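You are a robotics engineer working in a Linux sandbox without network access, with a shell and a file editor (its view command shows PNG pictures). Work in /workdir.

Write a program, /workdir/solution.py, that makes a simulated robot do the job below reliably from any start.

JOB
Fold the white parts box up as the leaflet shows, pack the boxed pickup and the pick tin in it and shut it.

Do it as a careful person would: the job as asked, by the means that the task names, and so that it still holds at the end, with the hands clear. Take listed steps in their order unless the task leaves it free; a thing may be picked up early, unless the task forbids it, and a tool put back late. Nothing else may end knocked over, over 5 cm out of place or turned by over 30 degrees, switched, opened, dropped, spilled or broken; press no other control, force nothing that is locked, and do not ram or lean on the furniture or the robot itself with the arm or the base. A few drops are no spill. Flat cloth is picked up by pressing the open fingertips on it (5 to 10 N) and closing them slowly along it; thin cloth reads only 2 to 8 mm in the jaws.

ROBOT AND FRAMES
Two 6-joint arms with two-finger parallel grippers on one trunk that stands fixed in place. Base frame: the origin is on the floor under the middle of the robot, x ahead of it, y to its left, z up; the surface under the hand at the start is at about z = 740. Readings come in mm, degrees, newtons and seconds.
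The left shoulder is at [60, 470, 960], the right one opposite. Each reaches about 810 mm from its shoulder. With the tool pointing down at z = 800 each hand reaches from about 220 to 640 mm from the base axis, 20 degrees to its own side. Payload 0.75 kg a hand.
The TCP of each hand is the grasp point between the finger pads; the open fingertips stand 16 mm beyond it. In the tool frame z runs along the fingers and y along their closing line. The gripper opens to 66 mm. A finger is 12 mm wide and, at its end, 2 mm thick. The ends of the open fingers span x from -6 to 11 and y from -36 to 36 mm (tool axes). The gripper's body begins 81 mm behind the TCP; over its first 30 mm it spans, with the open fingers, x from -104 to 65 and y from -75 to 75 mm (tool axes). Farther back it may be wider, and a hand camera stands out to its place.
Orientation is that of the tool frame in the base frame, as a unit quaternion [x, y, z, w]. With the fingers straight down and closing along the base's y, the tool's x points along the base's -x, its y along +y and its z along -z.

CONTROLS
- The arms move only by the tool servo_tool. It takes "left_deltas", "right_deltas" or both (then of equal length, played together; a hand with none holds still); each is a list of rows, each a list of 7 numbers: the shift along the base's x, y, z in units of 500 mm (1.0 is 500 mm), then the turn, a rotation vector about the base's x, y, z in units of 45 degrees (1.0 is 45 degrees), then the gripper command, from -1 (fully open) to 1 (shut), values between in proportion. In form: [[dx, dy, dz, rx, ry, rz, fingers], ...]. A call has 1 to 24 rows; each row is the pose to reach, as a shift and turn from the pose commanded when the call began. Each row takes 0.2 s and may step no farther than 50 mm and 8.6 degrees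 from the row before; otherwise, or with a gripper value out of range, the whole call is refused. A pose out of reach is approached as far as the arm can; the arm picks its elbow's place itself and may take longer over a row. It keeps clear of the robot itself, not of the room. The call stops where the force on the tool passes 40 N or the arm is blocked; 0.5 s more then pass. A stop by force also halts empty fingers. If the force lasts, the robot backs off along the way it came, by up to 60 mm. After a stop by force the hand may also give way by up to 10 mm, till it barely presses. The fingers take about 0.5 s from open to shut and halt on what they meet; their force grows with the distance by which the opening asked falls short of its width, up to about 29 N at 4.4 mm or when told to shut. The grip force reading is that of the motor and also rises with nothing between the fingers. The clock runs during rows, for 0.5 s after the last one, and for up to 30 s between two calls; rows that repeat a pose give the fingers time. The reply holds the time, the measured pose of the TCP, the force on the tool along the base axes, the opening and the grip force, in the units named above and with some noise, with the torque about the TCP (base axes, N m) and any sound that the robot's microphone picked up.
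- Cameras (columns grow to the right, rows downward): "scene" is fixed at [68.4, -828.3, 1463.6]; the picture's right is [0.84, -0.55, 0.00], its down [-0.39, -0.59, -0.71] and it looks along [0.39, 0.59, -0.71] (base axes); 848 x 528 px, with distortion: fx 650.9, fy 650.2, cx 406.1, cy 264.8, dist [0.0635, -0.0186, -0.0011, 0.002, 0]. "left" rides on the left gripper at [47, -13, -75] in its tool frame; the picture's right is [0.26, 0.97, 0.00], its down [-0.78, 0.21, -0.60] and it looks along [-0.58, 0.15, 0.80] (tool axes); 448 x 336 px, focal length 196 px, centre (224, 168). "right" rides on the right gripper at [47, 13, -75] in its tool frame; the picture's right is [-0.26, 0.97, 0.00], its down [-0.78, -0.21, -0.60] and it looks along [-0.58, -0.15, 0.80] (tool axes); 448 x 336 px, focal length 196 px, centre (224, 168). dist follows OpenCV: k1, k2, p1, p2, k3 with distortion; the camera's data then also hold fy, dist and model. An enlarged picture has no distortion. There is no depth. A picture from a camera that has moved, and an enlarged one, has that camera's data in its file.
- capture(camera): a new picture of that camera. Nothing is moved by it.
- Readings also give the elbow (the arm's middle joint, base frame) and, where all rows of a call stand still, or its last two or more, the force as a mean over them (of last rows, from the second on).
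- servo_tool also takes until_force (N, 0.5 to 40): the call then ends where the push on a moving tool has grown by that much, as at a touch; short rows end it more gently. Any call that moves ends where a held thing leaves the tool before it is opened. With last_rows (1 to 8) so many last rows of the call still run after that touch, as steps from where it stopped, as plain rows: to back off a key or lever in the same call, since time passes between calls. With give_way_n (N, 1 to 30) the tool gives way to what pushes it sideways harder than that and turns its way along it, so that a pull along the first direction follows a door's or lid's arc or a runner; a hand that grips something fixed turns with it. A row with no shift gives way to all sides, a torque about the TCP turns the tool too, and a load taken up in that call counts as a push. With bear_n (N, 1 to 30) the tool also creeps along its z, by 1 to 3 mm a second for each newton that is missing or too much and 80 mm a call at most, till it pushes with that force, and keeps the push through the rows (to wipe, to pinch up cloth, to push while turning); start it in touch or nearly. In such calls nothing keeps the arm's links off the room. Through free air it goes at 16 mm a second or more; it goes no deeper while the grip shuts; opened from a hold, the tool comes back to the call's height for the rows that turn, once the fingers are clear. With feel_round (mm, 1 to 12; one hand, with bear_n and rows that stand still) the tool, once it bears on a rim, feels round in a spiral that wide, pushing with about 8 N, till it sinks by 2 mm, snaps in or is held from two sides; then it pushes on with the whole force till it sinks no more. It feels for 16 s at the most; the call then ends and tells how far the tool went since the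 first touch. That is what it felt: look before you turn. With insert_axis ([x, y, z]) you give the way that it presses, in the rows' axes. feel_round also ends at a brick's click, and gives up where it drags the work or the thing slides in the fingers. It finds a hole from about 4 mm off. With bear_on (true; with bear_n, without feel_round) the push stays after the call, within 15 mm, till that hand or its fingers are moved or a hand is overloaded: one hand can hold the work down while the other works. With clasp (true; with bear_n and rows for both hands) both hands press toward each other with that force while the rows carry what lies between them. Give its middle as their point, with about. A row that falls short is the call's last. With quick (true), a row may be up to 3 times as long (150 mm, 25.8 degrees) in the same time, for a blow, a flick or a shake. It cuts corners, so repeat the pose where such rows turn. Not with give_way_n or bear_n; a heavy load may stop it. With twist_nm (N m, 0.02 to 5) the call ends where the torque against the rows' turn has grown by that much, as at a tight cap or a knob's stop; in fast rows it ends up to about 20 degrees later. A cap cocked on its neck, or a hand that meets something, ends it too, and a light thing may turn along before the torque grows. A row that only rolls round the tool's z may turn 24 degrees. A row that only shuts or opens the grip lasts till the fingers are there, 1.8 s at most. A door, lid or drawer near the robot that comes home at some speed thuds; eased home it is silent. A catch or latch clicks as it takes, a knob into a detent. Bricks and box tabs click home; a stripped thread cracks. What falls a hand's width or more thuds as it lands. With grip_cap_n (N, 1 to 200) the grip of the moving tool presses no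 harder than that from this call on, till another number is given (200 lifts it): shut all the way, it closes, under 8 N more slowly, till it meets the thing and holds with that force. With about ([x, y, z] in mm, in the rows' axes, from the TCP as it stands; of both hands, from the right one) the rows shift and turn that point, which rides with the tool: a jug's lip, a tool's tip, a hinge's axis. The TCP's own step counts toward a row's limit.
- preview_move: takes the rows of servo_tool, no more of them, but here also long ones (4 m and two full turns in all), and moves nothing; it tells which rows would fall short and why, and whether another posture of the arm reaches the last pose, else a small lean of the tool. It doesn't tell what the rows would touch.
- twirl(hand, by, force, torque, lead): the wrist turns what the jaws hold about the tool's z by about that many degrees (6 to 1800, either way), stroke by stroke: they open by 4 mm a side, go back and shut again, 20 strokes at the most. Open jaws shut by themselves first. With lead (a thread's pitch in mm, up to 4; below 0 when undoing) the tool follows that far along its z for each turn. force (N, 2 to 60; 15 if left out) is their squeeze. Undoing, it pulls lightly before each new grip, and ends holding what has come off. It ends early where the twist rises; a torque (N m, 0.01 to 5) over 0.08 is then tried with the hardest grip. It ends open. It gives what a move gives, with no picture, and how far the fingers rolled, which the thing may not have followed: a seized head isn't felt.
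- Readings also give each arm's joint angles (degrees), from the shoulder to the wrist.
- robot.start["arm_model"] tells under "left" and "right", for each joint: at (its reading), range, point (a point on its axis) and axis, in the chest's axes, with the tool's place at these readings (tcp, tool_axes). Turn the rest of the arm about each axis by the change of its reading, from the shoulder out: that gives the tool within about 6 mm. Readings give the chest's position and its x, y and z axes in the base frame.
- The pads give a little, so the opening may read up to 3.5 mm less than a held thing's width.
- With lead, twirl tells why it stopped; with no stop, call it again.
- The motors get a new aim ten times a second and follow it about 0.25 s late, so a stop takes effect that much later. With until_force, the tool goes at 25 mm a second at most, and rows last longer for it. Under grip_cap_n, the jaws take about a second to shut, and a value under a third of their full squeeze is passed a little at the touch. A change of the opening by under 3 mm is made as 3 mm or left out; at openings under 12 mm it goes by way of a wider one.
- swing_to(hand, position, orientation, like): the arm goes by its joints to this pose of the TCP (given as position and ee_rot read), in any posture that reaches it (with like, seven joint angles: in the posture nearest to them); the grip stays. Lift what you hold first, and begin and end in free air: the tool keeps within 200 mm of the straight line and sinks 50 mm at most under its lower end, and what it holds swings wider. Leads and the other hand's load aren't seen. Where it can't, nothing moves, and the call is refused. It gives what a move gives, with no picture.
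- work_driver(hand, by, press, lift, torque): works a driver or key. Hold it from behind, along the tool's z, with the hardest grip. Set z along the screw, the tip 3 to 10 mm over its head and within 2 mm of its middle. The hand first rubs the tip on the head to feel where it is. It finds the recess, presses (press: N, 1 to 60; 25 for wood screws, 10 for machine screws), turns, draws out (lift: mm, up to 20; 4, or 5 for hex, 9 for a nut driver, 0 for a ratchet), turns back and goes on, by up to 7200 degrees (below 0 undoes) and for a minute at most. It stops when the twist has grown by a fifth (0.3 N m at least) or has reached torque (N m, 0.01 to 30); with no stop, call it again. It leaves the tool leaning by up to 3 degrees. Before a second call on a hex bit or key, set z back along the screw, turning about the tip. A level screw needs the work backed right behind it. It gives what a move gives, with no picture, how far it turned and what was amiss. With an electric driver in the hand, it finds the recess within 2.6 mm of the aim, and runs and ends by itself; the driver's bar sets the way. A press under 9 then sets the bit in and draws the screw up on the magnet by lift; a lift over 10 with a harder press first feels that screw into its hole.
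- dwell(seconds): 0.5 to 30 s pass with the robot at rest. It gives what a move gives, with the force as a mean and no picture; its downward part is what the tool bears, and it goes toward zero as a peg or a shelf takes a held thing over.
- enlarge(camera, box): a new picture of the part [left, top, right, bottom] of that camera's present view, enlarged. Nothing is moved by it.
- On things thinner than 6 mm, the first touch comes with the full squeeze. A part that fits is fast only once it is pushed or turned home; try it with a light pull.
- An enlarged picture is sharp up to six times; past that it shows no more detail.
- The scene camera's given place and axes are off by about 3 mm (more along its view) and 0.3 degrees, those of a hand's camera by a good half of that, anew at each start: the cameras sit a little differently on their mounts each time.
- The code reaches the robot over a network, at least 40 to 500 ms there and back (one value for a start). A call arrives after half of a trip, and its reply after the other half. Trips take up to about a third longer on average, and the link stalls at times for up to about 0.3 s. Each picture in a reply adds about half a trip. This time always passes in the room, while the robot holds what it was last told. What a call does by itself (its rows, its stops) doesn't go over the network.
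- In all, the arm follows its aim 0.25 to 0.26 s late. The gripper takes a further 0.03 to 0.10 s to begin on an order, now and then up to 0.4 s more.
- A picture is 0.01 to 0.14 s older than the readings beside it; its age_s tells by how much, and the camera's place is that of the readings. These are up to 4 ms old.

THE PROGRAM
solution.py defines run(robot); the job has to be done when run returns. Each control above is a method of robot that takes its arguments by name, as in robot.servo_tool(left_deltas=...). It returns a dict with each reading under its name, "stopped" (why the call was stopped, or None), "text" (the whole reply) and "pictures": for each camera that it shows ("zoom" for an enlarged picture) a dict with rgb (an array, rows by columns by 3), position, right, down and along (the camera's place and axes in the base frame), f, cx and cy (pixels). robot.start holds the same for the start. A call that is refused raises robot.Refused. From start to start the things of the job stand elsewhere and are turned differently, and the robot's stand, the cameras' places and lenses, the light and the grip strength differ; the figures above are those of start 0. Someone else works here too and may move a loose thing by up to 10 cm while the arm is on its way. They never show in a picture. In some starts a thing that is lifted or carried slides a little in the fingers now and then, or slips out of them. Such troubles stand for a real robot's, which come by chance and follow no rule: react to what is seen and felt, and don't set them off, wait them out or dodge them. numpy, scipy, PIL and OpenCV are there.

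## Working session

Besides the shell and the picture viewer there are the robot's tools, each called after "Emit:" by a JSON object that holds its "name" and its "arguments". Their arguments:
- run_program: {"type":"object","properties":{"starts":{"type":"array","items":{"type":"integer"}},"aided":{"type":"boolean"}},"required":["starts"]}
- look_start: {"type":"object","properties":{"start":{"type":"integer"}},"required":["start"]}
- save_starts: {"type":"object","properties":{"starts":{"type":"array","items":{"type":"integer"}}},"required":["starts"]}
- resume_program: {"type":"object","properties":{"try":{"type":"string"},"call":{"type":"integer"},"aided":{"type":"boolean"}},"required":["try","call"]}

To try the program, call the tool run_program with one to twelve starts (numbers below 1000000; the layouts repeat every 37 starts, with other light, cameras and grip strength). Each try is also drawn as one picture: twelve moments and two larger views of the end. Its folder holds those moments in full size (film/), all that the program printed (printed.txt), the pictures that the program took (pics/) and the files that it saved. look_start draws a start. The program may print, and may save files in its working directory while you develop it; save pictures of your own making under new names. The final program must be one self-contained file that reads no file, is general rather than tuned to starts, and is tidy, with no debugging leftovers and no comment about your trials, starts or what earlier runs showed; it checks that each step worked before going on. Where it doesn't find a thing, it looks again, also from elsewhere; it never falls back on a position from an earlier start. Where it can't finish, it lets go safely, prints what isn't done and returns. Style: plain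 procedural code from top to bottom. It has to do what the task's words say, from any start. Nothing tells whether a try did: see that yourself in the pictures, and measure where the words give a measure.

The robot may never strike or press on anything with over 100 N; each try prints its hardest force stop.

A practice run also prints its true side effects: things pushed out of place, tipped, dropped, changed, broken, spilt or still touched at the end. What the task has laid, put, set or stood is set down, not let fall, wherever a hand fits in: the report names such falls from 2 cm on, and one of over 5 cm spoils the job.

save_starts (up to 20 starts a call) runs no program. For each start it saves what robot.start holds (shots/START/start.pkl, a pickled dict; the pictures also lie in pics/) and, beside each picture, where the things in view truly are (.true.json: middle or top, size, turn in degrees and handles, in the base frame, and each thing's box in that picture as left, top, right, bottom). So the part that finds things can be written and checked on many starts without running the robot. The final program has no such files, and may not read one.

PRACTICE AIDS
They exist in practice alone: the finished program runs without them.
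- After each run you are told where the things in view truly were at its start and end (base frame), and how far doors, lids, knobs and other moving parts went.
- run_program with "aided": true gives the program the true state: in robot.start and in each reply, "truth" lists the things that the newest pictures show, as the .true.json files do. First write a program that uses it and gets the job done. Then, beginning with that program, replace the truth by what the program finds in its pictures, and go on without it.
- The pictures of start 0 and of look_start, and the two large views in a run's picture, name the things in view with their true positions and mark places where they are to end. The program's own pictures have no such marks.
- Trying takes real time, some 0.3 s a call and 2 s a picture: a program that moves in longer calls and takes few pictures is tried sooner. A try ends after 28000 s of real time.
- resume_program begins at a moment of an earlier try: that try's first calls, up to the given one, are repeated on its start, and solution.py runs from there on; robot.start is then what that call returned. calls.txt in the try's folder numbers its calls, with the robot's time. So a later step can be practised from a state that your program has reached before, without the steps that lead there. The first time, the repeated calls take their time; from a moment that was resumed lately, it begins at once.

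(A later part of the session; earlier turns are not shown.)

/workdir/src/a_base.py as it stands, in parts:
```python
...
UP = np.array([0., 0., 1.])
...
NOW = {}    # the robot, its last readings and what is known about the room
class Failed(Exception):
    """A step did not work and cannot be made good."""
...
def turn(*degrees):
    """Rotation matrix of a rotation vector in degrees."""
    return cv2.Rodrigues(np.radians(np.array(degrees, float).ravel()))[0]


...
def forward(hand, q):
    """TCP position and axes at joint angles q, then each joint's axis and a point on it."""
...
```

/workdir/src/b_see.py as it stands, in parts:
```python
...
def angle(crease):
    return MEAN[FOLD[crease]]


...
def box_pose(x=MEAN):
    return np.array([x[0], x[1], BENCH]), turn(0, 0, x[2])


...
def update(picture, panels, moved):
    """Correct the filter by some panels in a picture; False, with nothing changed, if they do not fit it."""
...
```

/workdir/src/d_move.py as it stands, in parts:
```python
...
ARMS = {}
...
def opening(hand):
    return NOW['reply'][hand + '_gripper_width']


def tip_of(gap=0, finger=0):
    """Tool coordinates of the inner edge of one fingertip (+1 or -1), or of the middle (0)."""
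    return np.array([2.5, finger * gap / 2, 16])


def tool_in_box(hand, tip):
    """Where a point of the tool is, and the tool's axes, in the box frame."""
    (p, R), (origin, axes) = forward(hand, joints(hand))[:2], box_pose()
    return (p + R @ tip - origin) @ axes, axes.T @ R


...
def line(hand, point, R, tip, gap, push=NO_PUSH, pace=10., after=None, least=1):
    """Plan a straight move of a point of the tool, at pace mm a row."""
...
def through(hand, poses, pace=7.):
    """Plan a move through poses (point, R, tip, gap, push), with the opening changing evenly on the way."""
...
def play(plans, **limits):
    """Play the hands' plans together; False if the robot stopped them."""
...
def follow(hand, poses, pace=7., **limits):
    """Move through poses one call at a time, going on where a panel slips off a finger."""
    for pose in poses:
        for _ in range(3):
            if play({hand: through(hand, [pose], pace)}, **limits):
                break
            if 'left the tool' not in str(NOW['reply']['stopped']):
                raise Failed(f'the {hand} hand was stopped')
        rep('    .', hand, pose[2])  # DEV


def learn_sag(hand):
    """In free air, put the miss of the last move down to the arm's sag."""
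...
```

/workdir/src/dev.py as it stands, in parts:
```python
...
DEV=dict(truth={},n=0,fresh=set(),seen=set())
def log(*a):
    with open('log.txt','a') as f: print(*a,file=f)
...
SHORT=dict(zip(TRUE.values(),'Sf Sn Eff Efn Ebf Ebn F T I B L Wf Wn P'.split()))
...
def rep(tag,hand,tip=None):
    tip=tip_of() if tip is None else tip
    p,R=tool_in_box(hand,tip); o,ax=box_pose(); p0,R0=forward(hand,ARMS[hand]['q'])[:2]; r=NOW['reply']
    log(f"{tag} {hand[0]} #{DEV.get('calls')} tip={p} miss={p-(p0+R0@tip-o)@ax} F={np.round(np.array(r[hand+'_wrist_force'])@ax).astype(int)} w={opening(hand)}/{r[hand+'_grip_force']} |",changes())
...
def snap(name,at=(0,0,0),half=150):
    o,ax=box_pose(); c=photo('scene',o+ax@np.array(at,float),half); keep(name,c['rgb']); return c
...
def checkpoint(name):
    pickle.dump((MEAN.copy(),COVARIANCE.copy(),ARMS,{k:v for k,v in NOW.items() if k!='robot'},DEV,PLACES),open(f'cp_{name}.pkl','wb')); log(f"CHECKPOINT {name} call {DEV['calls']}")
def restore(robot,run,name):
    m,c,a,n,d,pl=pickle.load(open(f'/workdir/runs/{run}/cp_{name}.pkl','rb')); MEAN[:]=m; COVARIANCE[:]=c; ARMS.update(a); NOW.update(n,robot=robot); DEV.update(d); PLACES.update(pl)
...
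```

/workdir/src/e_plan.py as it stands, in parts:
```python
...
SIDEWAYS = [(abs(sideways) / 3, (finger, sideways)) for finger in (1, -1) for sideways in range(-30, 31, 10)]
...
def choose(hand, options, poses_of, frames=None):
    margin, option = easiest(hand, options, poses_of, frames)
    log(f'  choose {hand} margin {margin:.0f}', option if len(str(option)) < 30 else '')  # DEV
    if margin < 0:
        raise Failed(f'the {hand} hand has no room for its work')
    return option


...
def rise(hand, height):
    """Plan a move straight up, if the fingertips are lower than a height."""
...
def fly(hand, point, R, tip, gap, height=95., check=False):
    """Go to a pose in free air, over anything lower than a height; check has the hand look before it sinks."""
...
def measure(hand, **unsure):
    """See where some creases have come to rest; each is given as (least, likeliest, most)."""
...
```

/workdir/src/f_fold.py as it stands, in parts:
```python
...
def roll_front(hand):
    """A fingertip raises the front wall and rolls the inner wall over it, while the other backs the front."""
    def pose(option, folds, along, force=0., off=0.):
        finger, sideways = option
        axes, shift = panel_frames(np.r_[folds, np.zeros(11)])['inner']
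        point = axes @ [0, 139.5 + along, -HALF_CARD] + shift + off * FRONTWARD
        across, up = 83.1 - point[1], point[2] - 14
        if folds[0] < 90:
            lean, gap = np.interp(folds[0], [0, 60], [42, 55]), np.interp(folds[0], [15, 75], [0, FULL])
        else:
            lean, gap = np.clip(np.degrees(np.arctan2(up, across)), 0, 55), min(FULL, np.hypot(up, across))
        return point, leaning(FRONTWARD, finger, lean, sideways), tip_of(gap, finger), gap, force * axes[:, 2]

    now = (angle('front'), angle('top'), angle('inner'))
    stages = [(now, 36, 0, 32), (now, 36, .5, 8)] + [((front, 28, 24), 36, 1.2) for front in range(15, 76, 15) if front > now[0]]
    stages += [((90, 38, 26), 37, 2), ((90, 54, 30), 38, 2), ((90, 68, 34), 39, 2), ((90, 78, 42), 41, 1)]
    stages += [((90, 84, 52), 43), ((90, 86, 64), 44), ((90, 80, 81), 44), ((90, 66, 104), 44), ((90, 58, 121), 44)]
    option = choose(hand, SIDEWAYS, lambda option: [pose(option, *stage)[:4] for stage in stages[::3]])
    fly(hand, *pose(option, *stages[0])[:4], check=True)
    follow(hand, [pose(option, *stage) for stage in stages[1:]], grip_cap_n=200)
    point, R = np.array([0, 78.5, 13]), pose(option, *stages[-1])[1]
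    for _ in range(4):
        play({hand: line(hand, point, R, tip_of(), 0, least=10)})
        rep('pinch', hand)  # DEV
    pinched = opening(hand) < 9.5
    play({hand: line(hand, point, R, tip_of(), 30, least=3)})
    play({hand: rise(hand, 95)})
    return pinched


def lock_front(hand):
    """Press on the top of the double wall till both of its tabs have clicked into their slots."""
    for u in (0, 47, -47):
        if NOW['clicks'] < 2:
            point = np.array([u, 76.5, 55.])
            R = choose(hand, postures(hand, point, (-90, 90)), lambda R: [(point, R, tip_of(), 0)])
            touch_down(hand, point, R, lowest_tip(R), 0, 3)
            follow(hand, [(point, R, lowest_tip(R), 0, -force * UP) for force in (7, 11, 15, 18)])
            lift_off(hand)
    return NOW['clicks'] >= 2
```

```bash
cd /workdir; cat src/g_pack.py src/h_lid.py; cat dev/lg.sh dev/mk.sh; ls dev runs
```

```text
# ---------------------------------------------------------------- moving the things to pack

def find_item(item):
    for picture in views(('left', 380, 200), ('left', 450, 20), ('left', 330, 330)):
        if see_item(picture, item):
            return
    raise Failed(f'the {item} is nowhere to be seen')


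def grasp(place, lean, gap, up=0.):
    """The left hand's pose for an item at a place; the jaws close across the place's direction."""
    point = in_box([place[0], place[1], place[3] + 12.5 + 4 * abs(sin(lean)) + up])
    return point, turn(0, 0, place[2] - MEAN[2]) @ turn(0, lean, 0) @ DOWN, tip_of() - [0, 0, 7], gap


def room_round(item, place, points):
    """The least room, from all but the item itself, at some points (along, across, up) of a place."""
    points = np.array(points, float) @ turn(0, 0, place[2]).T + place[[0, 1, 3]]
    room = np.minimum(NOW['room'][cells(points)], card_distance(in_box(points), panel_frames(MEAN[3:17]))).min()
    for other in set(PLACES) - {item}:
        outline = cv2.convexHull(np.float32(item_corners(other, PLACES[other])[:, :2]))
        room = min(room, *(-cv2.pointPolygonTest(outline, tuple(point[:2]), True) for point in points))
    return room


def finger_room(item, place):
    return room_round(item, place, [(0, side * across, up) for side in (1, -1) for across, up in ((37, 18), (45, 30))])


def plan_carry(item, goals):
    """The lean of the hand, its direction at the item and the place, of some (cost, place), that go best together."""
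    x, y, spin, level = PLACES[item]
    takes = [np.array([x, y, yaw, level]) for yaw in (range(0, 360, 20) if item == 'tin' else (spin, spin + 180))]
    takes = [(max(0, 16 - finger_room(item, take)) + abs((take[2] + 230) % 360 - 180) / 90, take) for take in takes]
    goals = [(cost, place + [0, 0, half, 0]) for cost, place in goals for half in (0, 180)]
    plans = []
    for lean in (0, 12, -12, 24, -24, 36, -36):
        (first, take), (second, goal) = [easiest('left', places, lambda place: [grasp(place, lean, FULL)])
                                         for places in (takes, goals)]
        if min(first, second) > 0:
            plans.append((min(first, second, 14) - abs(lean) / 4 + min(finger_room(item, take), 12), lean, take, goal))
    if not plans:
        raise Failed(f'the {item} is out of reach')
    log(f'  carry {item}', max(plans, key=lambda plan: plan[0]))  # DEV
    return max(plans, key=lambda plan: plan[0])[1:]


def spot_item(item, place, lean):
    """Look at an item from over a place, and from beside that if it glares or a finger hides it."""
    for offset, up in (((0, 0), 70), ((-30, 25), 90), ((-45, -20), 120)):
        point, R, tip, gap = grasp(place + [*offset, 0, 0], lean, FULL, up)
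        fly('left', above('left', point, R, tip, 0), R, tip, gap)
        if see_item(photo('left'), item):
            return
    find_item(item)


def carry(item, goals):
    """Take an item from above and set it down at one of some (cost, place)."""
    width = ITEMS[item][2]
    for _ in range(4):
        lean, take, goal = plan_carry(item, goals)
        spot_item(item, take, lean)
        if np.linalg.norm(PLACES[item][:2] - take[:2]) < 20:
            break
    take[[0, 1, 3]] = PLACES[item][[0, 1, 3]]
    take[2] += (PLACES[item][2] - take[2] + 90) % 180 - 90 if item == 'pickup' else 0
    inside = take[3] > BENCH
    gap = width + 10 if inside else FULL
    fly('left', *grasp(take, lean, gap, 26), height=60)
    glide('left', line('left', *grasp(take, lean, gap), pace=7))
    play({'left': line('left', *grasp(take, lean, 0), least=7)}, grip_cap_n=16)
    rep(f'took {item}', 'left', grasp(take, lean, 0)[2])  # DEV
    try:
        if abs(opening('left') - width) > 5:
            raise Failed(f'the jaws missed the {item}')
        set_down(take, goal, lean, width)
    except Failed:
        if abs(opening('left') - width) < 5 and ARMS['left']['gap'] == 0:
            set_down(take, take, lean, width)
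        raise
    spot_item(item, goal, lean)


def set_down(take, goal, lean, width):
    """Carry what the left hand holds no higher than the walls need, lower it till it bears and let go."""
    height = 92. if angle('far side') > 5 else 48.
    point, R, tip, _ = grasp(goal, lean, 0)
    glide('left', line('left', *grasp(take, lean, 0, 20), pace=7))
    fly('left', above('left', point, R, tip, height), R, tip, 0, height)
    glide('left', line('left', point + 14 * UP, R, tip, 0, pace=12))
    if abs(opening('left') - width) > 5:
        raise Failed('the thing slipped out of the jaws')
    plan = line('left', point - UP, R, tip, 0, pace=4)
    play({'left': line('left', point - UP, R, tip, 0, -2 * UP, after=plan)})
    rep('set', 'left', tip)  # DEV
    point, R = tool_in_box('left', tip)
    play({'left': line('left', point, R, tip, width + 9, least=4)})
    play({'left': rise('left', height)})


def packed(item):
    corners = in_box(item_corners(item, PLACES[item]))
    return (np.abs(corners[:, 0]) < 76).all() and (np.abs(corners[:, 1] + 8) < 72).all() and angle('front') > 80


def in_the_way(item):
    x, y = item_corners(item, PLACES[item]).T[:2]
    x -= work_x()
    return not packed(item) and ((y < 110) & (x < 170) | (y < 182) & (np.abs(x) < 125)).any()


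def free_places(item):
    """The roomiest places, with a cost, on the bench to the left of the work."""
    body = [(along, across, 20) for along in ((-47, 0, 47) if item == 'pickup' else (-20, 20)) for across in (-22, 22)]
    places = []
    for x, y, yaw in itertools.product(range(285, 590, 15), range(212, 400, 12), (0, 90)):
        place = np.array([x, y + 25 * (yaw and item == 'pickup'), yaw, BENCH], float)
        room = min(room_round(item, place, body), finger_room(item, place), x - NOW['edge'] - 50)
        places.append((abs(y - 235) / 15 + abs(x - PLACES[item][0]) / 60 - min(room, 24), place))
    return sorted(places, key=lambda pair: pair[0])[:24]


def clear_way():
    """Stand the things to pack aside, if they lie where the blank is to be folded."""
    for _ in range(3):
        for item in ITEMS:
            find_item(item)
        blocking = [item for item in ('tin', 'pickup') if in_the_way(item)]
        if not blocking:
            return
        for item in blocking:
            carry(item, free_places(item))
    raise Failed('the things to pack stay in the way')


def pack():
    """The pickup goes along the front wall and the tin behind it."""
    for item, spots in (('pickup', [(0, 19, 0)]), ('tin', [(0, -40, 90), (-22, -40, 90), (22, -40, 90)])):
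        find_item(item)
        if not packed(item):
            bring_to(PACKING)
            origin, axes = box_pose()
            places = [np.r_[(origin + axes @ [u, v, 0])[:2], MEAN[2] + yaw, BENCH + 2 * HALF_CARD] for u, v, yaw in spots]
            goals = [(max(0, 8 - finger_room(item, place)), place) for place in places]
            if np.linalg.norm(PLACES[item][:2] - SHOULDER['left'][:2]) > 620:
                carry(item, free_places(item))
            carry(item, goals)
        if not packed(item):
            raise Failed(f'the {item} is not in the box')


# ---------------------------------------------------------------- shutting the lid

def frames_with(**folds):
    """The panels' frames with some creases at other angles than now."""
    return panel_frames([folds.get(crease, angle(crease)) for crease in CREASES])


def hold_front_wall(hand):
    """Closed fingertips press on the top of the front wall, leaning away from the lid's path."""
    point = np.array([0, 77.5, 54.5])
    R = choose(hand, [(cost, leaning(FRONTWARD, finger, 42, sideways)) for cost, (finger, sideways) in SIDEWAYS],
               lambda R: [(point, R, tip_of(), 0)])
    touch_down(hand, point, R, lowest_tip(R), 0, 12)
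    follow(hand, [(point, R, lowest_tip(R), 0, -15 * UP - 2.5 * FRONTWARD)])


def raise_lid(hand):
    """Take the flap by its faces and swing the lid up, far enough for it to stay off the bench."""
    fold, back, lid = angle('flap'), angle('back'), angle('lid')

    def pose(option, part, gap, away=0.):
        swing = back + lid + part * (147 - fold - back - lid)
        axes, shift = frames_with(back=.6 * swing, lid=.4 * swing, flap=fold - 12 * part)['flap']
        R = leaning(-FRONTWARD, option[0], 90 - (swing + fold - 12 * part), option[1])
        return axes @ [0, -303 - away, 0] + shift, R, tip_of(), gap, NO_PUSH

    option = choose(hand, SIDEWAYS, lambda option: [pose(option, part, 30)[:4] for part in (0, .25, .5, .75, 1)])
    fly(hand, *pose(option, 0, 36, 40)[:4], check=True)
    follow(hand, [pose(option, 0, 36), pose(option, 0, 0)], grip_cap_n=14)
    if play({hand: through(hand, [pose(option, part, 0) for part in np.r_[1:7, 5:1:-1] / 6], 10)}):
        play({hand: through(hand, [pose(option, 1 / 3, 40)], 10)})
    point, R = tool_in_box(hand, tip_of())
    play({hand: line(hand, above(hand, point - 70 * R[:, 2], R, tip_of(), 0), R, tip_of(), 40, pace=14)})
    measure(hand, back=(-2, 25, 50), lid=(-8, 4, 24), flap=(20, fold - 3, fold + 8))


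def push_lid_over(hand):
    """One fingertip pushes the lid over from behind, and the other comes to back the rear wall."""
    def pose(option, back, lid, along, force=0., off=0.):
        axes, shift = frames_with(back=back, lid=lid)['lid']
        point = axes @ [0, -134 - along, -HALF_CARD] + shift - off * FRONTWARD
        across, up = point[1] + 83.1, point[2] - 30
        if back < 90:
            lean, gap = 52, np.interp(back, [45, 75], [0, FULL])
        else:
            lean, gap = min(55, np.degrees(np.arctan2(up, across))), min(FULL, np.hypot(up, across))
        return point, leaning(-FRONTWARD, option[0], lean, option[1]), tip_of(gap, option[0]), gap, force * axes[:, 2]

    now = angle('back'), angle('lid')
    stages = [(35, 18, 134, .5), (50, 22, 115, .7), (64, 25, 90, 1), (78, 28, 62, 1.3), (90, 32, 46, 2), (90, 44, 42, 2)]
    stages = [stage for stage in stages if sum(stage[:2]) > sum(now) + 10] + [(90, max(56, now[1]), 42, 2)]
    along = min(138, stages[0][2] + 10)
    stages = [(*now, along, 0, 45), (*now, along, 0, 10)] + stages
    option = choose(hand, SIDEWAYS, lambda option: [pose(option, *stage)[:4] for stage in stages[::2] + stages[-1:]],
                    frames_with(back=90, lid=90))
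    fly(hand, *pose(option, *stages[0])[:4], height=150)
    follow(hand, [pose(option, *stage) for stage in stages[1:]])
    expect([FOLD['back'], FOLD['lid']], [90.5, stages[-1][1] - 4], [1.5, 3])


def tuck_flap(hand):
    """One fingertip bends the flap under and the other bears on the lid; they bring it down and press it home."""
    def tuck(option, lid, flap, along, force=0., off=0.):
        frames = frames_with(back=90, lid=lid, flap=flap)
        axes, shift = frames['flap']
        point = axes @ [0, -287 - along, -HALF_CARD - off] + shift
        corner = axes @ [0, -287, 0] + shift - point
        across, top = unit([0, -1, 1]), -frames['lid'][0][:, 2]
        gap = max(corner @ across + 3, (corner @ top + 2.5) / (across @ top)) if flap > 100 else 34
        return point, leaning(FRONTWARD, option[0], 45, option[1]), tip_of(gap, -option[0]), gap, force * axes[:, 2]

    def press(option, lid, lean, gap, force):
        axes, shift = frames_with(back=90, lid=lid)['lid']
        point = axes @ [0, -270, -HALF_CARD] + shift
        return point, leaning(FRONTWARD, option[0], lean, option[1]), tip_of(gap, option[0]), gap, force * axes[:, 2]

    option = choose(hand, SIDEWAYS, lambda option: [tuck(option, 54, 108, 28)[:4], tuck(option, 82, 106, 15)[:4],
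                                                    press(option, 90, 20, FULL, 0)[:4]])
    lift_off(hand)
    point, R = tuck(option, 54, angle('flap'), 28, 0, 25)[:2]
    glide(hand, through(hand, [(np.array([0, 140., z]), R, tip_of(), 0, NO_PUSH) for z in (80, point[2] + 10)], 14))
    measure(hand, lid=(36, angle('lid'), 74), flap=(-10, angle('flap'), 90))
    lid, fold = angle('back') + angle('lid') - 89, angle('flap')
    if lid < 44:
        raise Failed('the lid does not go over')
    follow(hand, [tuck(option, lid, fold, 28, 0, 25)] + [tuck(option, lid, flap, 28, 2) for flap in np.linspace(fold, 108, 4)[1:]])
    follow(hand, [tuck(option, down, 106, along, 2) for down, along in ((62, 27), (70, 25), (76, 21), (82, 15)) if down > lid])
    follow(hand, [press(option, *stage) for stage in ((82, 25, 32, 1), (82, 20, FULL, 1), (86, 20, FULL, 3), (90, 20, FULL, 5))])


def shut():
    bring_to(LID_WORK)
    hold_front_wall('left')
    for _ in range(3):
        if angle('back') + angle('lid') < 20:
            raise_lid('right')
    if angle('back') + angle('lid') < 20:
        raise Failed('the lid does not come up')
    checkpoint('raised')  # DEV
    push_lid_over('right')
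    tuck_flap('left')
    expect([FOLD['back'], FOLD['lid'], FOLD['flap']], [88, 93, 87], 1.5)
    let_go()
    if not look([close_up()], 6, {'lid': (45, 96), 'flap': (-10, 100)}) or angle('back') + angle('lid') < 175:
        raise Failed('the lid does not stay shut')


# usage: lg.sh RUN [grep -v pattern] [from-pattern] [width]
d=$(ls -d /workdir/runs/${1}*); cat $d/log.txt | sed -n "/${3:-.}/,\$p" | sed 's/np.float64//g; s/  */ /g; s/\[ /[/g' | grep -Ev "${2:-XXXX}" | cut -c1-${4:-190}
cd /workdir
cat src/[a-s]_*.py src/dev.py ${1:-src/t_exp.py} > solution.py
python3 -c "import ast;ast.parse(open('solution.py').read())"
dev:
dry.py
fake.py
kin.py
last.sh
lg.sh
map.py
mk.sh
room_test.py
sheet.py
true_pose.npy
util.py
vis.py
why.py
xlib.py

runs:
002_start4
003_start3
004_start15
005_start12
006_start12
007_start1
008_start12
009_start12
010_start4
011_start12
011_start4
012_start12
013_start12
014_start12
015_start12
016_start12
017_start12
018_start12
019_start12
020_start12
021_start12
022_start12
023_start12
024_start12
025_start12
026_start12
027_start12
028_start12
029_start12
030_start12
031_start12
032_start12
033_start12
034_start12
035_start12
036_start12
037_start4
```

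```bash
cd /workdir; grep CHECK runs/037_start4/log.txt; sh dev/lg.sh 037 'choose' 'STEP close_front' 170; ls runs/037_start4 | head -20; nproc; free -g
```

```text
CHECKPOINT get_ready call 38
CHECKPOINT raise_sides call 211
CHECKPOINT turn_ears_in call 320
CHECKPOINT curled call 348
STEP close_front 0
 look76 l163/229 box=[398.1 -41.7 -1.4] off=[-1.9 -1.7 -0.4]
bite top -2 l #326 tip=[-0.4 127.7 2.8] miss=[-0.4 0.2 -0.2] F=[4 -6 16] w=66.0/1.1 | 
 gripped 60.5 expected 61.7
done inset 5 l #328 tip=[-1.1 128.2 3.7] miss=[-1.1 -0. -0. ] F=[-6 12 27] w=56.4/7.2 | Sn=86 Efn=113 T=17 I=33 box=399,-39,-1 t0
 look77 s260/352 l46/63 s313/414 l108/125 I=8~1(11) box=[397.1 -42.1 -1.3] off=[-2.9 -1.1 -0.3]
 look78 l167/228 box=[397.4 -42.6 -1.2] off=[-2.6 -1.6 -0.2]
bite top 12 l #336 tip=[0.2 128.2 2.7] miss=[0.2 0.8 -0.3] F=[4 -3 16] w=66.0/0.0 | Efn=96 T=4 I=11
 gripped 58.0 expected 61.0
done inset 5 l #338 tip=[-0.6 129. 3.7] miss=[-0.6 -0.2 -0.9] F=[-6 12 26] w=52.7/8.2 | Efn=113 T=12 I=49
 look79 s265/351 l45/66 s317/412 l109/128 T=9~1(4) I=16~1(21) box=[397.2 -46.6 -1.5] off=[-2.8 -1.6 -0.5] BAD
 look80 r186/256 T=9~1(4) box=[397.1 -46.6 -1.5] off=[-2.9 -1.6 -0.5]
CHECKPOINT curled call 348
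 look81 l72/150 T=9~1(4) box=[395.6 -43.8 -1.6] off=[-2.4 1.2 -0.6]
 . l #352 tip=[1.8 180.5 19.8] miss=[1.8 1.2 0.3] F=[-3 3 3] w=0.0/22.3 | Efn=96 T=5 I=21 box=398,-45,-1 t0
 . l #353 tip=[4.8 154.8 53.5] miss=[4.8 3.4 1.5] F=[1 1 -3] w=0.0/22.1 | F=12 T=14 I=40
 . l #354 tip=[5. 137.8 69.1] miss=[5. 1.9 0.8] F=[1 2 -3] w=15.8/0.1 | F=25 T=15 I=43
 . l #355 tip=[6. 120.7 79. ] miss=[6. 4. -1.1] F=[-4 4 2] w=32.9/0.0 | F=37
 . l #356 tip=[3.6 97.6 86.1] miss=[3.6 2.4 -0.4] F=[-3 4 3] w=49.9/0.1 | F=54
 . l #357 tip=[4.4 73.7 87.8] miss=[4.4 1. 0.6] F=[-3 4 4] w=66.0/0.0 | F=71
 . l #358 tip=[4.3 46.3 77.2] miss=[4.3 1.6 1.7] F=[-2 3 5] w=66.0/0.2 | F=87 T=18 I=50
 . l #359 tip=[3.9 40.1 62.4] miss=[3.9 1.8 0.4] F=[-1 2 5] w=66.0/0.1 | F=90 I=70
 . l #360 tip=[4.1 40.2 47.5] miss=[4.1 3.5 -0.9] F=[-4 3 4] w=58.6/1.0 | I=92
 . l #361 tip=[4.1 39.6 35.8] miss=[4.1 1.1 1.2] F=[-4 3 3] w=49.0/0.9 | Eff=92 Efn=94 I=108
 . l #362 tip=[0.4 39.4 25.3] miss=[0.4 -4.2 2. ] F=[-1 0 2] w=41.5/6.5 | Eff=89 Efn=90 F=88 T=14 I=118
 STOP stopped in row 2 (left hand): the held thing left the tool; the commanded pose is now the measured one
 STOP stopped in row 2 (left hand): the held thing left the tool; the commanded pose is now the measured one
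 STOP stopped in row 2 (left hand): the held thing left the tool; the commanded pose is now the measured one
 . l #365 tip=[-2.4 50.5 13. ] miss=[0. 0. 0.] F=[-1 -1 1] w=31.6/3.4 | Sf=88 Sn=88 Ebn=93 F=90 I=132 box=397,-42,-1 t0
 . l #366 tip=[-2.5 57.8 9.8] miss=[-2.5 -1.1 -2.7] F=[0 1 1] w=25.7/10.8 | T=23
 . l #367 tip=[-3.1 67.3 8.9] miss=[-3.1 1.2 -3.3] F=[0 2 -3] w=18.3/10.1 | T=38 I=127 box=396,-39,-2 t0
 . l #368 tip=[-1.7 75.6 8.8] miss=[-1.7 2.2 -3.3] F=[1 -1 -2] w=11.2/9.9 | T=52 I=123
pinch l #369 tip=[-1.6 81. 8.2] miss=[-1.6 2.5 -4.8] F=[6 -7 -2] w=8.1/27.9 | T=58 I=121
pinch l #370 tip=[-1.6 81. 8.7] miss=[-1.6 2.5 -4.3] F=[5 -5 -3] w=8.1/27.9 | 
pinch l #371 tip=[-1.5 81.3 9.5] miss=[-1.5 2.8 -3.5] F=[5 -5 -3] w=8.1/28.2 | 
pinch l #372 tip=[-1.4 81.3 10. ] miss=[-1.4 2.8 -3. ] F=[4 -5 -3] w=8.1/27.9 | 
 look82 NOFIT l16/69 F=90~1(52) T=80~4(33) I=99~4(78) Eff=95~1(89) Efn=96~1(89) Ebn=96~1(92) box=[395.6 -43.8 -1.6] off=[-1.4 -14.8 0.4]
 look83 s167/257 Ebn=96~1(92) box=[395.1 -30.9 -2.3] off=[-1.9 -1.9 -0.3]
 . l #381 tip=[-0.6 78.1 54. ] miss=[-0.6 1.6 -1. ] F=[1 -1 7] w=0.0/21.4 | Sf=90 Sn=90 F=50 T=35 I=88 box=397,-30,-2 t0
 . l #382 tip=[-0.9 78.9 53.6] miss=[-0.9 2.4 -1.4] F=[1 0 10] w=0.0/22.0 | 
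 . l #383 tip=[-0.9 79.2 53.5] miss=[-0.9 2.7 -1.5] F=[3 -1 15] w=0.0/22.1 | Eff=88
 . l #384 tip=[-0.9 79.2 53.4] miss=[-0.9 2.7 -1.6] F=[1 -1 17] w=0.0/21.6 | 
 look84 l63/107 Ebn=96~1(92) box=[394.3 -29.2 -2.3] off=[-2.7 -0.2 -0.3]
 . l #391 tip=[46.7 76.5 54.2] miss=[-0.3 -0. -0.8] F=[1 -2 8] w=0.0/22.5 | F=49
 . l #392 tip=[46.5 76.8 54. ] miss=[-0.5 0.3 -1. ] F=[1 -2 10] w=0.0/22.0 | 
 . l #393 tip=[46.4 77.1 53.9] miss=[-0.6 0.6 -1.1] F=[4 -5 15] w=0.0/21.9 | 
 . l #394 tip=[46.1 77.5 53.7] miss=[-0.9 1. -1.3] F=[3 -3 17] w=0.0/21.8 | 
 look85 l44/76 Ebn=96~1(92) box=[394.8 -27.9 -2.4] off=[-2.2 1.1 -0.4]
 . l #401 tip=[-47.3 76.9 54.6] miss=[-0.3 0.4 -0.4] F=[0 1 9] w=0.0/22.1 | 
 . l #402 tip=[-47.2 76.8 54.4] miss=[-0.2 0.3 -0.6] F=[-4 4 12] w=0.0/22.0 | Eff=89 Efn=92
 . l #403 tip=[-47.1 76.7 54.4] miss=[-0.1 0.2 -0.6] F=[-1 1 17] w=0.0/21.7 | 
 . l #404 tip=[-47.1 76.7 54.3] miss=[-0.1 0.2 -0.7] F=[0 0 22] w=0.0/21.7 | Eff=91 Efn=94
FAILED the tabs do not click home
calls.txt
cp_curled.pkl
cp_get_ready.pkl
cp_raise_sides.pkl
cp_turn_ears_in.pkl
film
film.png
i003.pkl
i004.pkl
i018.pkl
i019.pkl
i021.pkl
i022.pkl
log.txt
p001.pkl
p002.pkl
p006.pkl
p007.pkl
p008.pkl
p009.pkl
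2
               total        used        free      shared  buff/cache   available
Mem:               3           0           3           0           0           3
Swap:              0           0           0
```

```bash
cd /workdir; sh dev/lg.sh 029 'choose' '.' 200 | tail -40; echo ------; sh dev/lg.sh 030 'choose' '.' 200 | tail -30
```

```text
front ((90, 38, 26), 37, 2) l #283 tip=[1.9 44.1 77.9] miss=[1.9 -0.6 2.4] rot=[-0.3 -0.5 0.1] F=[-0.9 2.4 6.6] w=66.0/0.8 | Sf=86 Sn=86 Eff=93 Efn=92 Ebf=94 Ebn=98 F=90 T=37 I=23 box=368,-67,741,7 t0
front ((90, 54, 30), 38, 2) l #284 tip=[1.8 38.2 64. ] miss=[1.8 -0.1 2.1] rot=[-0.3 -0.1 0.4] F=[-1.7 1.8 4.3] w=66.0/1.1 | Sf=86 Sn=86 Eff=93 Efn=93 Ebf=94 Ebn=98 F=90 T=56 I=24 box=368,-67,741,7 t0
front ((90, 68, 34), 39, 2) l #285 tip=[1.8 36.9 50.5] miss=[1.8 0.3 2.1] rot=[-0. 0.1 -0.2] F=[-0.5 1.7 4.6] w=57.8/1.0 | Sf=87 Sn=87 Eff=95 Efn=95 Ebf=94 Ebn=98 F=89 T=76 I=25 box=368,-67,741,7 t0
front ((90, 78, 42), 41, 1) l #286 tip=[1.9 37.8 37.8] miss=[1.9 -0.7 3.1] rot=[-0.7 0.3 0.2] F=[-1.4 4. 4. ] w=50.0/1.4 | Sf=89 Sn=89 Eff=94 Efn=94 Ebf=94 Ebn=98 F=91 T=91 I=26 box=368,-67,741,7 t0
front ((90, 84, 52), 43) l #287 tip=[1.3 39.8 29.2] miss=[1.3 -3.9 5.9] rot=[-1. 0.3 -0.1] F=[-1.3 2.7 4.4] w=41.1/2.9 | Sf=90 Sn=90 Eff=93 Efn=93 Ebf=94 Ebn=98 F=90 T=98 I=30 box=368,-67,741,7 t0
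 STOP stopped in row 3 (left hand): the held thing left the tool; the commanded pose is now the measured one
front ((90, 86, 64), 44) l #289 tip=[0.6 49.7 17.9] miss=[0.6 -1.6 2.4] rot=[-0.5 0.1 0.2] F=[1.2 -2.8 4.3] w=32.6/1.2 | Sf=90 Sn=90 Eff=92 Efn=92 Ebf=94 Ebn=98 F=90 T=98 I=51 box=368,-67,741,7 t0
front ((90, 80, 81), 44) l #290 tip=[-0.3 56.7 14.6] miss=[-0.3 -2.3 2.1] rot=[-0.5 0.3 0. ] F=[-0.5 -0.4 6.3] w=25.5/4.1 | Sf=90 Sn=90 Eff=91 Efn=91 Ebf=94 Ebn=98 F=90 T=98 I=59 box=368,-65,741,8 t0
front ((90, 66, 104), 44) l #291 tip=[-1.3 64.6 15.3] miss=[-1.3 -1.5 3.1] rot=[-0.8 -0.1 -0.3] F=[1.6 -5.2 -0.3] w=21.4/17.9 | Sf=90 Sn=90 Eff=90 Efn=90 Ebf=94 Ebn=98 F=89 T=90 I=72 box=367,-62,742,8
front ((90, 58, 121), 44) l #292 tip=[-1.5 70.3 15.8] miss=[-1.5 -3.1 3.7] rot=[-0.8 -0.2 -0.4] F=[3.1 -6.7 -0.1] w=18.7/21.9 | Sf=90 Sn=90 Eff=90 Efn=90 Ebf=94 Ebn=98 F=89 T=84 I=82 box=366,-62,742,8
pinch l #293 tip=[0.3 76.2 15.9] miss=[0.3 -1.7 3.7] rot=[-0.8 -0.1 -0.8] F=[-0.9 2.1 -0.2] w=13.3/18.0 | Sf=90 Sn=90 Eff=90 Efn=90 Ebf=94 Ebn=98 F=89 T=72 I=101 box=368,-63,742,7 t0
CHECKPOINT pinched call 294
roll l #295 tip=[-0.7 76.9 13.9] miss=[-0.7 -1. 1.8] rot=[0.2 0.2 1.3] F=[4.5 -9.3 1. ] w=20.7/29.9 | Sf=90 Sn=90 Eff=90 Efn=90 Ebf=94 Ebn=98 F=89 T=65 I=100 B=-1 box=367,-60,744,8 t2
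back l #296 tip=[0.4 77.8 13.4] miss=[0.4 -0.1 1.2] rot=[-0.4 0.4 0.2] F=[-4.1 7.1 5.4] w=12.9/20.6 | Sf=89 Sn=89 Eff=90 Efn=90 Ebf=94 Ebn=98 F=90 T=71 I=103 box=368,-62,741,8 t0
open l #297 tip=[-0.2 78.5 10.9] miss=[-0.2 0.6 -1.2] rot=[0. 0.2 0. ] F=[-1.6 4. 1.8] w=29.9/0.5 | Sf=89 Sn=89 Eff=90 Efn=89 Ebf=94 Ebn=98 F=88 T=72 I=83 box=367,-54,741,8 t0
 look60 s 170/286 Sf=89 Sn=89 Eff=89 Efn=89 Ebf=94 Ebn=97 F=51 T=56 I=57 box=368.6,-52.9,7.6 || Sf=89 Sn=89 Eff=89 Efn=89 Ebf=94 Ebn=97 F=52 T=56 I=57 box=366,-50,742,8 t0
 look61 l 51/97 Sf=89 Sn=89 Eff=89 Efn=89 Ebf=94 Ebn=97 F=51 T=56 I=57 box=368.8,-53.0,7.6 || Sf=89 Sn=89 Eff=89 Efn=89 Ebf=94 Ebn=97 F=52 T=56 I=57 box=366,-50,742,8 t0
 look62 s 299/359 Sf=88 Sn=89 Eff=89 Efn=89 Ebf=94 Ebn=97 F=51 T=55 I=57 box=368.7,-52.9,7.5 || box=366,-50,742,8 t0
CHECKPOINT front call 303
------
hold l #295 tip=[1.5 77.1 15.2] miss=[1.2 0.8 2.3] rot=[0. -0.2 0.3] F=[2.5 -5.4 -2.5] w=8.2/30.0 | Sf=90 Sn=90 Eff=90 Efn=90 Ebf=94 Ebn=98 F=90 T=70 I=110 box=369,-64,742,7 t0
hold l #296 tip=[1.5 77.3 15.3] miss=[1.1 1. 2.4] rot=[0. -0.2 0.4] F=[2. -3.9 -1.7] w=8.2/30.2 | Sf=90 Sn=90 Eff=90 Efn=90 Ebf=94 Ebn=98 F=90 T=70 I=110 box=369,-64,742,7 t0
roll 4 l #297 tip=[1.8 76.8 14.8] miss=[1.5 0.5 1.9] rot=[-0.6 0.1 0.5] F=[-3.3 5.8 4.9] w=8.5/29.9 | Sf=90 Sn=90 Eff=90 Efn=90 Ebf=94 Ebn=98 F=90 T=74 I=106 box=370,-65,741,8 t0
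roll 8 l #298 tip=[2.6 76.4 14.6] miss=[2.3 0.2 1.8] rot=[-0.7 0.2 0.2] F=[-4.3 8.1 6.3] w=9.2/29.5 | Sf=90 Sn=90 Eff=90 Efn=90 Ebf=94 Ebn=98 F=90 T=79 I=102 box=370,-65,741,7 t0
roll 0 l #299 tip=[1.2 76.7 15.3] miss=[0.9 0.5 2.4] rot=[0.3 0.2 0.5] F=[4.3 -6.6 0.8] w=8.2/30.2 | Sf=90 Sn=90 Eff=90 Efn=90 Ebf=94 Ebn=98 F=90 T=71 I=109 box=369,-65,742,8 t0
hold l #300 tip=[1.5 76.7 15.3] miss=[1.2 0.4 2.4] rot=[0.2 0.2 0.4] F=[3.2 -7.1 -2.1] w=8.2/30.0 | Sf=90 Sn=90 Eff=90 Efn=90 Ebf=94 Ebn=98 F=90 T=71 I=109 box=370,-65,742,8 t0
open l #302 tip=[1. 78.5 11.5] miss=[0.7 2.2 -1.4] rot=[0.2 0.2 0.3] F=[4.8 -7.2 -1.9] w=30.3/0.0 | Sf=90 Sn=90 Eff=90 Efn=90 Ebf=94 Ebn=98 F=90 T=75 I=104 box=370,-64,742,7 t0
up l #303 tip=[-0.1 79.6 88.1] miss=[-1.1 1.1 -1.9] rot=[0.1 0.3 -0.1] F=[0.2 -0.6 -2.5] w=30.3/0.1 | Sf=90 Sn=90 Eff=90 Efn=90 Ebf=94 Ebn=98 F=90 T=76 I=103 box=370,-64,742,7 t0
 look61 s 200/439 Sf=85 Sn=84 Eff=93 Efn=93 Ebf=94 Ebn=97 T=11 I=8 box=372.5,-68.0,7.5 || box=370,-64,742,7 t0
CHECKPOINT front call 306
```

```bash
cd /workdir; cp -r src bak/src_2200; python3 - <<'E'
import re
p='src/d_move.py'; s=open(p).read()
s=s.replace('''    for pose in poses:
        for _ in range(3):
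            if play({hand: through(hand, [pose], pace)}, **limits):
                break
            if 'left the tool' not in str(NOW['reply']['stopped']):
                raise Failed(f'the {hand} hand was stopped')
''','''    slipped = False
    for pose in poses:
        for _ in range(3):
            if play({hand: through(hand, [pose], pace)}, **limits):
                if slipped:
                    learn_sag(hand)
                slipped = False
                break
            if 'left the tool' not in str(NOW['reply']['stopped']):
                raise Failed(f'the {hand} hand was stopped')
            slipped = True
''')
open(p,'w').write(s)
p='src/f_fold.py'; s=open(p).read()
a=s.index("    now = (angle('front'), angle('top'), angle('inner'))"); b=s.index("def lock_front")
s=s[:a]+'''    now = (angle('front'), angle('top'), angle('inner'))
    if sum(now) < 115:
        stages = [(now, 36, 0, 32), (now, 36, .5, 8)] + [((front, 28, 24), 36, 1.2) for front in range(15, 76, 15) if front > now[0]]
    else:
        stages = [((90, 38, 26), 37, 0, off) for off in (60, 30, 12)]
    stages += [((90, 38, 26), 37, 2), ((90, 54, 30), 38, 2), ((90, 68, 34), 39, 2), ((90, 78, 42), 41, 1)]
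    stages += [((90, 84, 52), 43), ((90, 86, 64), 44), ((90, 80, 81), 43), ((90, 66, 104), 41), ((90, 58, 121), 41)]
    option = choose(hand, SIDEWAYS, lambda option: [pose(option, *stage)[:4] for stage in stages[::3]])
    fly(hand, *pose(option, *stages[0])[:4], check=True)
    follow(hand, [pose(option, *stage) for stage in stages[1:]], grip_cap_n=200)
    point, R = np.array([0, 78.5, 15]), pose(option, *stages[-1])[1]
    for _ in range(4):
        play({hand: line(hand, point, R, tip_of(), 0, least=10)})
        rep('pinch', hand)  # DEV
        if opening(hand) < 9:
            break
    checkpoint('pinched')  # DEV
    play({hand: line(hand, point, R, tip_of(), 0, least=3)}, grip_cap_n=16)
    for down, force in ((2, 8), (4, 14), (6, 18), (8, 20)):
        free = play({hand: line(hand, point - down * UP, R, tip_of(), 0, -force * UP, least=4)})
        rep('drag', hand)  # DEV
        if not free:
            break
    point = tool_in_box(hand, tip_of())[0]
    play({hand: line(hand, point, R, tip_of(), 0, least=3)})
    play({hand: line(hand, point, R, tip_of(), 30, least=3)})
    rep('open', hand)  # DEV
    play({hand: rise(hand, 95)})
    measure(hand, front=(20, 90, 92), top=(20, 76, 92), inner=(20, 103, 120))


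'''+s[b:]
open(p,'w').write(s)
E
cat > src/t_exp.py <<'E'
def run(robot):
    restore(robot,'037_start4','curled'); DEV.update(assist=True,strict=True)
    NOW['clicks']=0
    roll_front('left')
    snap('front',(0,40,20),130)
    checkpoint('rolled')
E
sh dev/mk.sh
```

```text
(no output)
```

Emit:
{"name": "resume_program", "arguments": {"try": "runs/037_start4", "call": 348, "aided": true}}

```text
start 4: the program ran to its end; ended at 896 s after 36 calls; force stops 0; side effects: none; picture: runs/038_start4/film.png
truly, at the start (base frame, mm): white parts box middle [328.0, -105.0, 741.0], turned 172.0 degrees; boxed pickup middle [554.0, 213.0, 750.0], turned -171.0 degrees; white parts box inside top [328.0, -107.0, 743.0], turned 172.0 degrees; pick tin middle [377.0, 276.0, 749.0], turned -58.0 degrees; white parts box inner wall middle [351.0, 58.0, 741.0], turned to -0.0 degrees (shut 90.0, open 0.0); white parts box left side middle [439.0, -121.0, 741.0], turned to 0.0 degrees (shut 90.0, open 0.0); white parts box front wall middle [343.0, 1.0, 741.0], turned to -0.0 degrees (shut 90.0, open 0.0); white parts box back wall middle [312.0, -212.0, 741.0], turned to -0.0 degrees (shut 90.0, open 0.0); green power plug middle [433.0, 388.0, 745.0], turned -90.0 degrees; white parts box right side middle [217.0, -89.0, 741.0], turned to -0.0 degrees (shut 90.0, open 0.0); white parts box wall top middle [347.0, 29.0, 741.0], turned to -0.0 degrees (shut 90.0, open 0.0); white parts box left front ear middle [454.0, -15.0, 741.0], turned to -0.0 degrees (shut 90.0, open 0.0); white parts box left back ear middle [423.0, -227.0, 741.0], turned to 0.0 degrees (shut 90.0, open 0.0); green power lead middle [340.0, 421.0, 743.0]; white parts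 box right front ear middle [232.0, 17.0, 741.0], turned to -0.0 degrees (shut 90.0, open 0.0); white parts box right back ear middle [202.0, -195.0, 741.0], turned to 0.0 degrees (shut 90.0, open 0.0)
truly, at the end (base frame, mm): white parts box middle [402.0, -32.0, 741.0], turned 177.0 degrees; boxed pickup middle [554.0, 213.0, 750.0], turned -171.0 degrees; white parts box inside top [402.0, -34.0, 743.0], turned 177.0 degrees; pick tin middle [377.0, 276.0, 749.0], turned -58.0 degrees; white parts box back wall middle [397.0, -139.0, 741.0], turned to -0.0 degrees (shut 90.0, open 0.0); white parts box left back ear middle [457.0, -111.0, 768.0], turned to 94.1 degrees (shut 90.0, open 0.0); white parts box inner wall middle [406.0, 57.0, 795.0], turned to 79.9 degrees (shut 90.0, open 0.0); white parts box right back ear middle [339.0, -105.0, 768.0], turned to 94.6 degrees (shut 90.0, open 0.0); white parts box wall top middle [407.0, 81.0, 785.0], turned to 34.2 degrees (shut 90.0, open 0.0); white parts box front wall middle [406.0, 65.0, 762.0], turned to 52.2 degrees (shut 90.0, open 0.0); white parts box left side middle [489.0, -36.0, 767.0], turned to 88.8 degrees (shut 90.0, open 0.0); white parts box right front ear middle [347.0, 49.0, 768.0], turned to 89.2 degrees (shut 90.0, open 0.0); white parts box right side middle [314.0, -28.0, 767.0], turned to 87.1 degrees (shut 90.0, open 0.0); white parts box lid middle [392.0, -241.0, 741.0], turned to 0.0 degrees (shut 90.0, open 0.0); white parts box left lid wing middle [494.0, -249.0, 742.0], turned to 0.2 degrees (shut 90.0, open 0.0); white parts box right lid wing middle [290.0, -239.0, 742.0], turned to 0.1 degrees (shut 90.0, open 0.0)
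truly, parts that move: white parts box inner wall turns from 90 (shut) to 0 (open) degrees: -0 at the start, -0.1 to 135.7 on the way, 79.9 at the end; white parts box left side turns from 90 (shut) to 0 (open) degrees: 0 at the start, 0 to 151.9 on the way, 88.8 at the end; white parts box front wall turns from 90 (shut) to 0 (open) degrees: -0 at the start, -0.2 to 90.6 on the way, 52.2 at the end; white parts box back wall turns from 90 (shut) to 0 (open) degrees: -0 at the start, -1.4 to 0.3 on the way, -0 at the end; white parts box right side turns from 90 (shut) to 0 (open) degrees: -0 at the start, -0 to 150.9 on the way, 87.1 at the end; white parts box wall top turns from 90 (shut) to 0 (open) degrees: -0 at the start, -0 to 60.8 on the way, 34.2 at the end; white parts box left front ear turns from 90 (shut) to 0 (open) degrees: -0 at the start, -36.9 to 172 on the way, 89.3 at the end; white parts box left back ear turns from 90 (shut) to 0 (open) degrees: 0 at the start, -37.3 to 172 on the way, 94.1 at the end
```

```bash
cd /workdir; sh dev/lg.sh 038 'choose' '.' 170 | tail -32; ls runs/038_start4/*.png
```

```text
 look81 l75/156 box=[395.7 -43.9 -1.6] off=[-2.3 1.1 -0.6]
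 . l #352 tip=[1.5 180.3 18.7] miss=[1.5 1. -0.8] F=[-4 3 2] w=0.0/21.5 | Efn=96 T=5 I=21 box=398,-45,-1 t0
 . l #353 tip=[4.3 154.6 51.5] miss=[4.3 3.2 -0.5] F=[1 2 -3] w=0.0/22.5 | F=10 T=14 I=42
 . l #354 tip=[4.4 139. 67.6] miss=[4.4 3.1 -0.7] F=[-1 2 -3] w=16.7/0.1 | F=25
 . l #355 tip=[5.4 120.5 78.4] miss=[5.4 3.8 -1.7] F=[-4 3 3] w=32.9/0.0 | F=37 T=16 I=45
 . l #356 tip=[4.2 97.5 86. ] miss=[4.2 2.3 -0.5] F=[-2 4 3] w=49.9/0.1 | F=55 I=42
 . l #357 tip=[4.7 73.9 87.4] miss=[4.7 1.2 0.3] F=[-4 3 5] w=66.0/0.0 | F=71 T=15
 . l #358 tip=[4.2 45.9 76.6] miss=[4.2 1.3 1.1] F=[-2 1 5] w=66.0/0.4 | F=88 T=18 I=50
 . l #359 tip=[4. 41. 60.3] miss=[4. 2.7 -1.7] F=[-2 2 5] w=66.0/0.4 | F=89 I=73
 . l #360 tip=[4.4 40.8 46.4] miss=[4.4 4.1 -1.9] F=[-4 3 4] w=58.6/1.4 | I=93
 . l #361 tip=[4.4 41.1 34.4] miss=[4.4 2.6 -0.3] F=[-5 2 4] w=49.3/0.9 | Sn=87 Eff=92 Efn=94 I=111
 STOP stopped in row 3 (left hand): the held thing left the tool; the commanded pose is now the measured one
 . l #363 tip=[-2.6 46.7 21.3] miss=[0. 0. 0.] F=[0 -1 0] w=41.2/7.0 | Eff=89 Efn=89 Ebn=95 F=88 T=12 I=121 box=396,-38,-1 t0
 STOP stopped in row 3 (left hand): the held thing left the tool; the commanded pose is now the measured one
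 . l #365 tip=[-1. 53.8 11.7] miss=[0. 0. 0.] F=[5 -6 -3] w=31.6/2.8 | Sf=89 Sn=89 F=89 I=133
 STOP stopped in row 2 (left hand): the held thing left the tool; the commanded pose is now the measured one
 . l #367 tip=[-2.1 60.3 10.3] miss=[0. 0. 0.] F=[7 -7 -2] w=25.1/8.6 | T=19 I=136
 . l #368 tip=[-3.1 66.8 11.4] miss=[-3.1 0.2 -3.7] F=[7 -9 -5] w=21.1/23.3 | T=27 I=134 box=394,-38,-2 t0
 . l #369 tip=[-1. 73.6 12.2] miss=[-1. 0.1 -2.9] F=[5 -7 -3] w=14.9/17.7 | T=41 I=128 box=396,-38,-2 t0
pinch l #370 tip=[0.5 80.5 11.6] miss=[0.5 2. -3.4] F=[5 -5 -5] w=9.0/23.6 | T=58 I=121
pinch l #371 tip=[0.9 81. 12.2] miss=[0.9 2.5 -2.8] F=[4 -3 -5] w=9.0/23.6 | 
pinch l #372 tip=[0.9 80.9 13. ] miss=[0.9 2.4 -2. ] F=[2 -2 -5] w=9.0/23.3 | 
pinch l #373 tip=[1.2 81. 13.5] miss=[1.2 2.5 -1.5] F=[2 -3 -6] w=9.0/23.9 | 
CHECKPOINT pinched call 373
drag l #375 tip=[1.5 82. 10.8] miss=[1.5 3.5 -2.2] F=[-6 6 12] w=9.0/16.5 | 
drag l #376 tip=[1.8 81.8 10.6] miss=[1.8 3.3 -0.4] F=[-6 5 20] w=9.0/15.9 | T=60 I=119 box=398,-37,-2 t1
drag l #377 tip=[2.6 81.8 7.3] miss=[2.6 3.3 -1.7] F=[-3 3 22] w=9.0/15.9 | 
drag l #378 tip=[3.1 81.8 4. ] miss=[3.1 3.3 -3. ] F=[-3 0 22] w=9.0/16.8 | 
open l #380 tip=[5.6 79. 8.3] miss=[2.5 -2.8 4.3] F=[1 -1 -3] w=28.5/2.7 | T=44 I=111 box=401,-31,-3 t1
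 look82 s163/221 l1/53 s164/237 l1/54 F=90~5(52) T=77~4(34) I=101~3(80) Eff=95~1(89) Efn=97~1(89) box=[400.2 -33.9 -3. ] off=[-1.8 -1.9 0. ] BAD
CHECKPOINT rolled call 384
runs/038_start4/film.png
runs/038_start4/s083_front.png
```

View /workdir/runs/038_start4/s083_front.png

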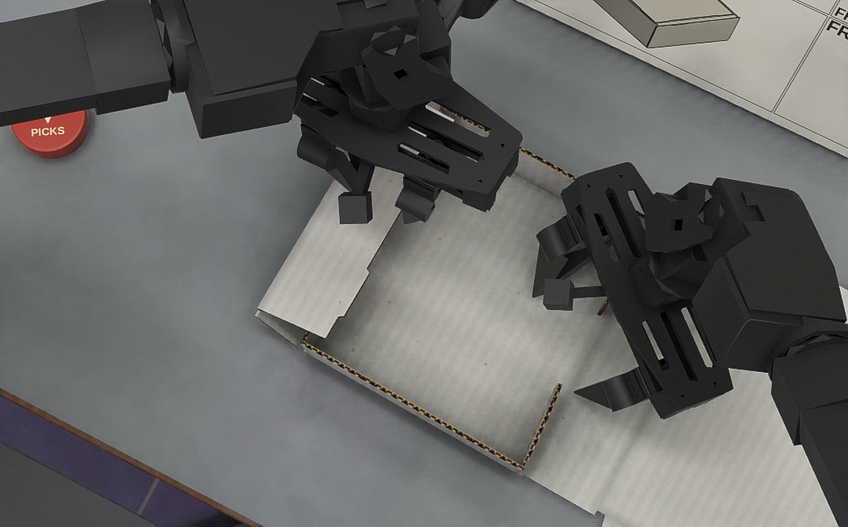

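```bash
cd /workdir; cat > src/t_exp.py <<'E'
def fine(tag,hand='left'):
    T=DEV['truth']; b=T['white parts box']; r=NOW['reply']; p,R=tool_in_box(hand,tip_of())
    log(tag,f"tip={p} lean={np.degrees(np.arcsin(-R[1,2])):.1f} F={np.round(np.array(r[hand+'_wrist_force'])@box_pose()[1])} w={opening(hand)}/{r[hand+'_grip_force']}",' '.join(f"{SHORT[k]}={T[k]['now']:.1f}" for k in ('front','top','inner') if k in T),b['centre'],b['tilt'])
def run(robot):
    restore(robot,'038_start4','pinched'); DEV.update(assist=True,strict=True)
    hand='left'
    point,R=tool_in_box(hand,tip_of()); point=np.array([0,78.5,15.])
    p,R=forward(hand,ARMS[hand]['q'])[:2]; R=box_pose()[1].T@R
    fine('start')
    play({hand: line(hand, point, R, tip_of(), 14, least=3)})
    point=np.array([0,80.,22.])
    play({hand: line(hand, point, R, tip_of(), 14, least=3)}); fine('up')
    play({hand: line(hand, point, R, tip_of(), 0, least=8)},grip_cap_n=200); fine('shut')
    for roll,force in ((0,10),(0,18),(4,18),(8,18),(12,18),(16,18),(8,18),(0,18),(0,24),(0,28),(0,0)):
        play({hand: line(hand, point, turn(roll,0,0)@R, tip_of(), 0, -force*UP, least=4)}); fine(f'roll {roll} {force}')
E
sh dev/mk.sh
```

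```text
(no output)
```

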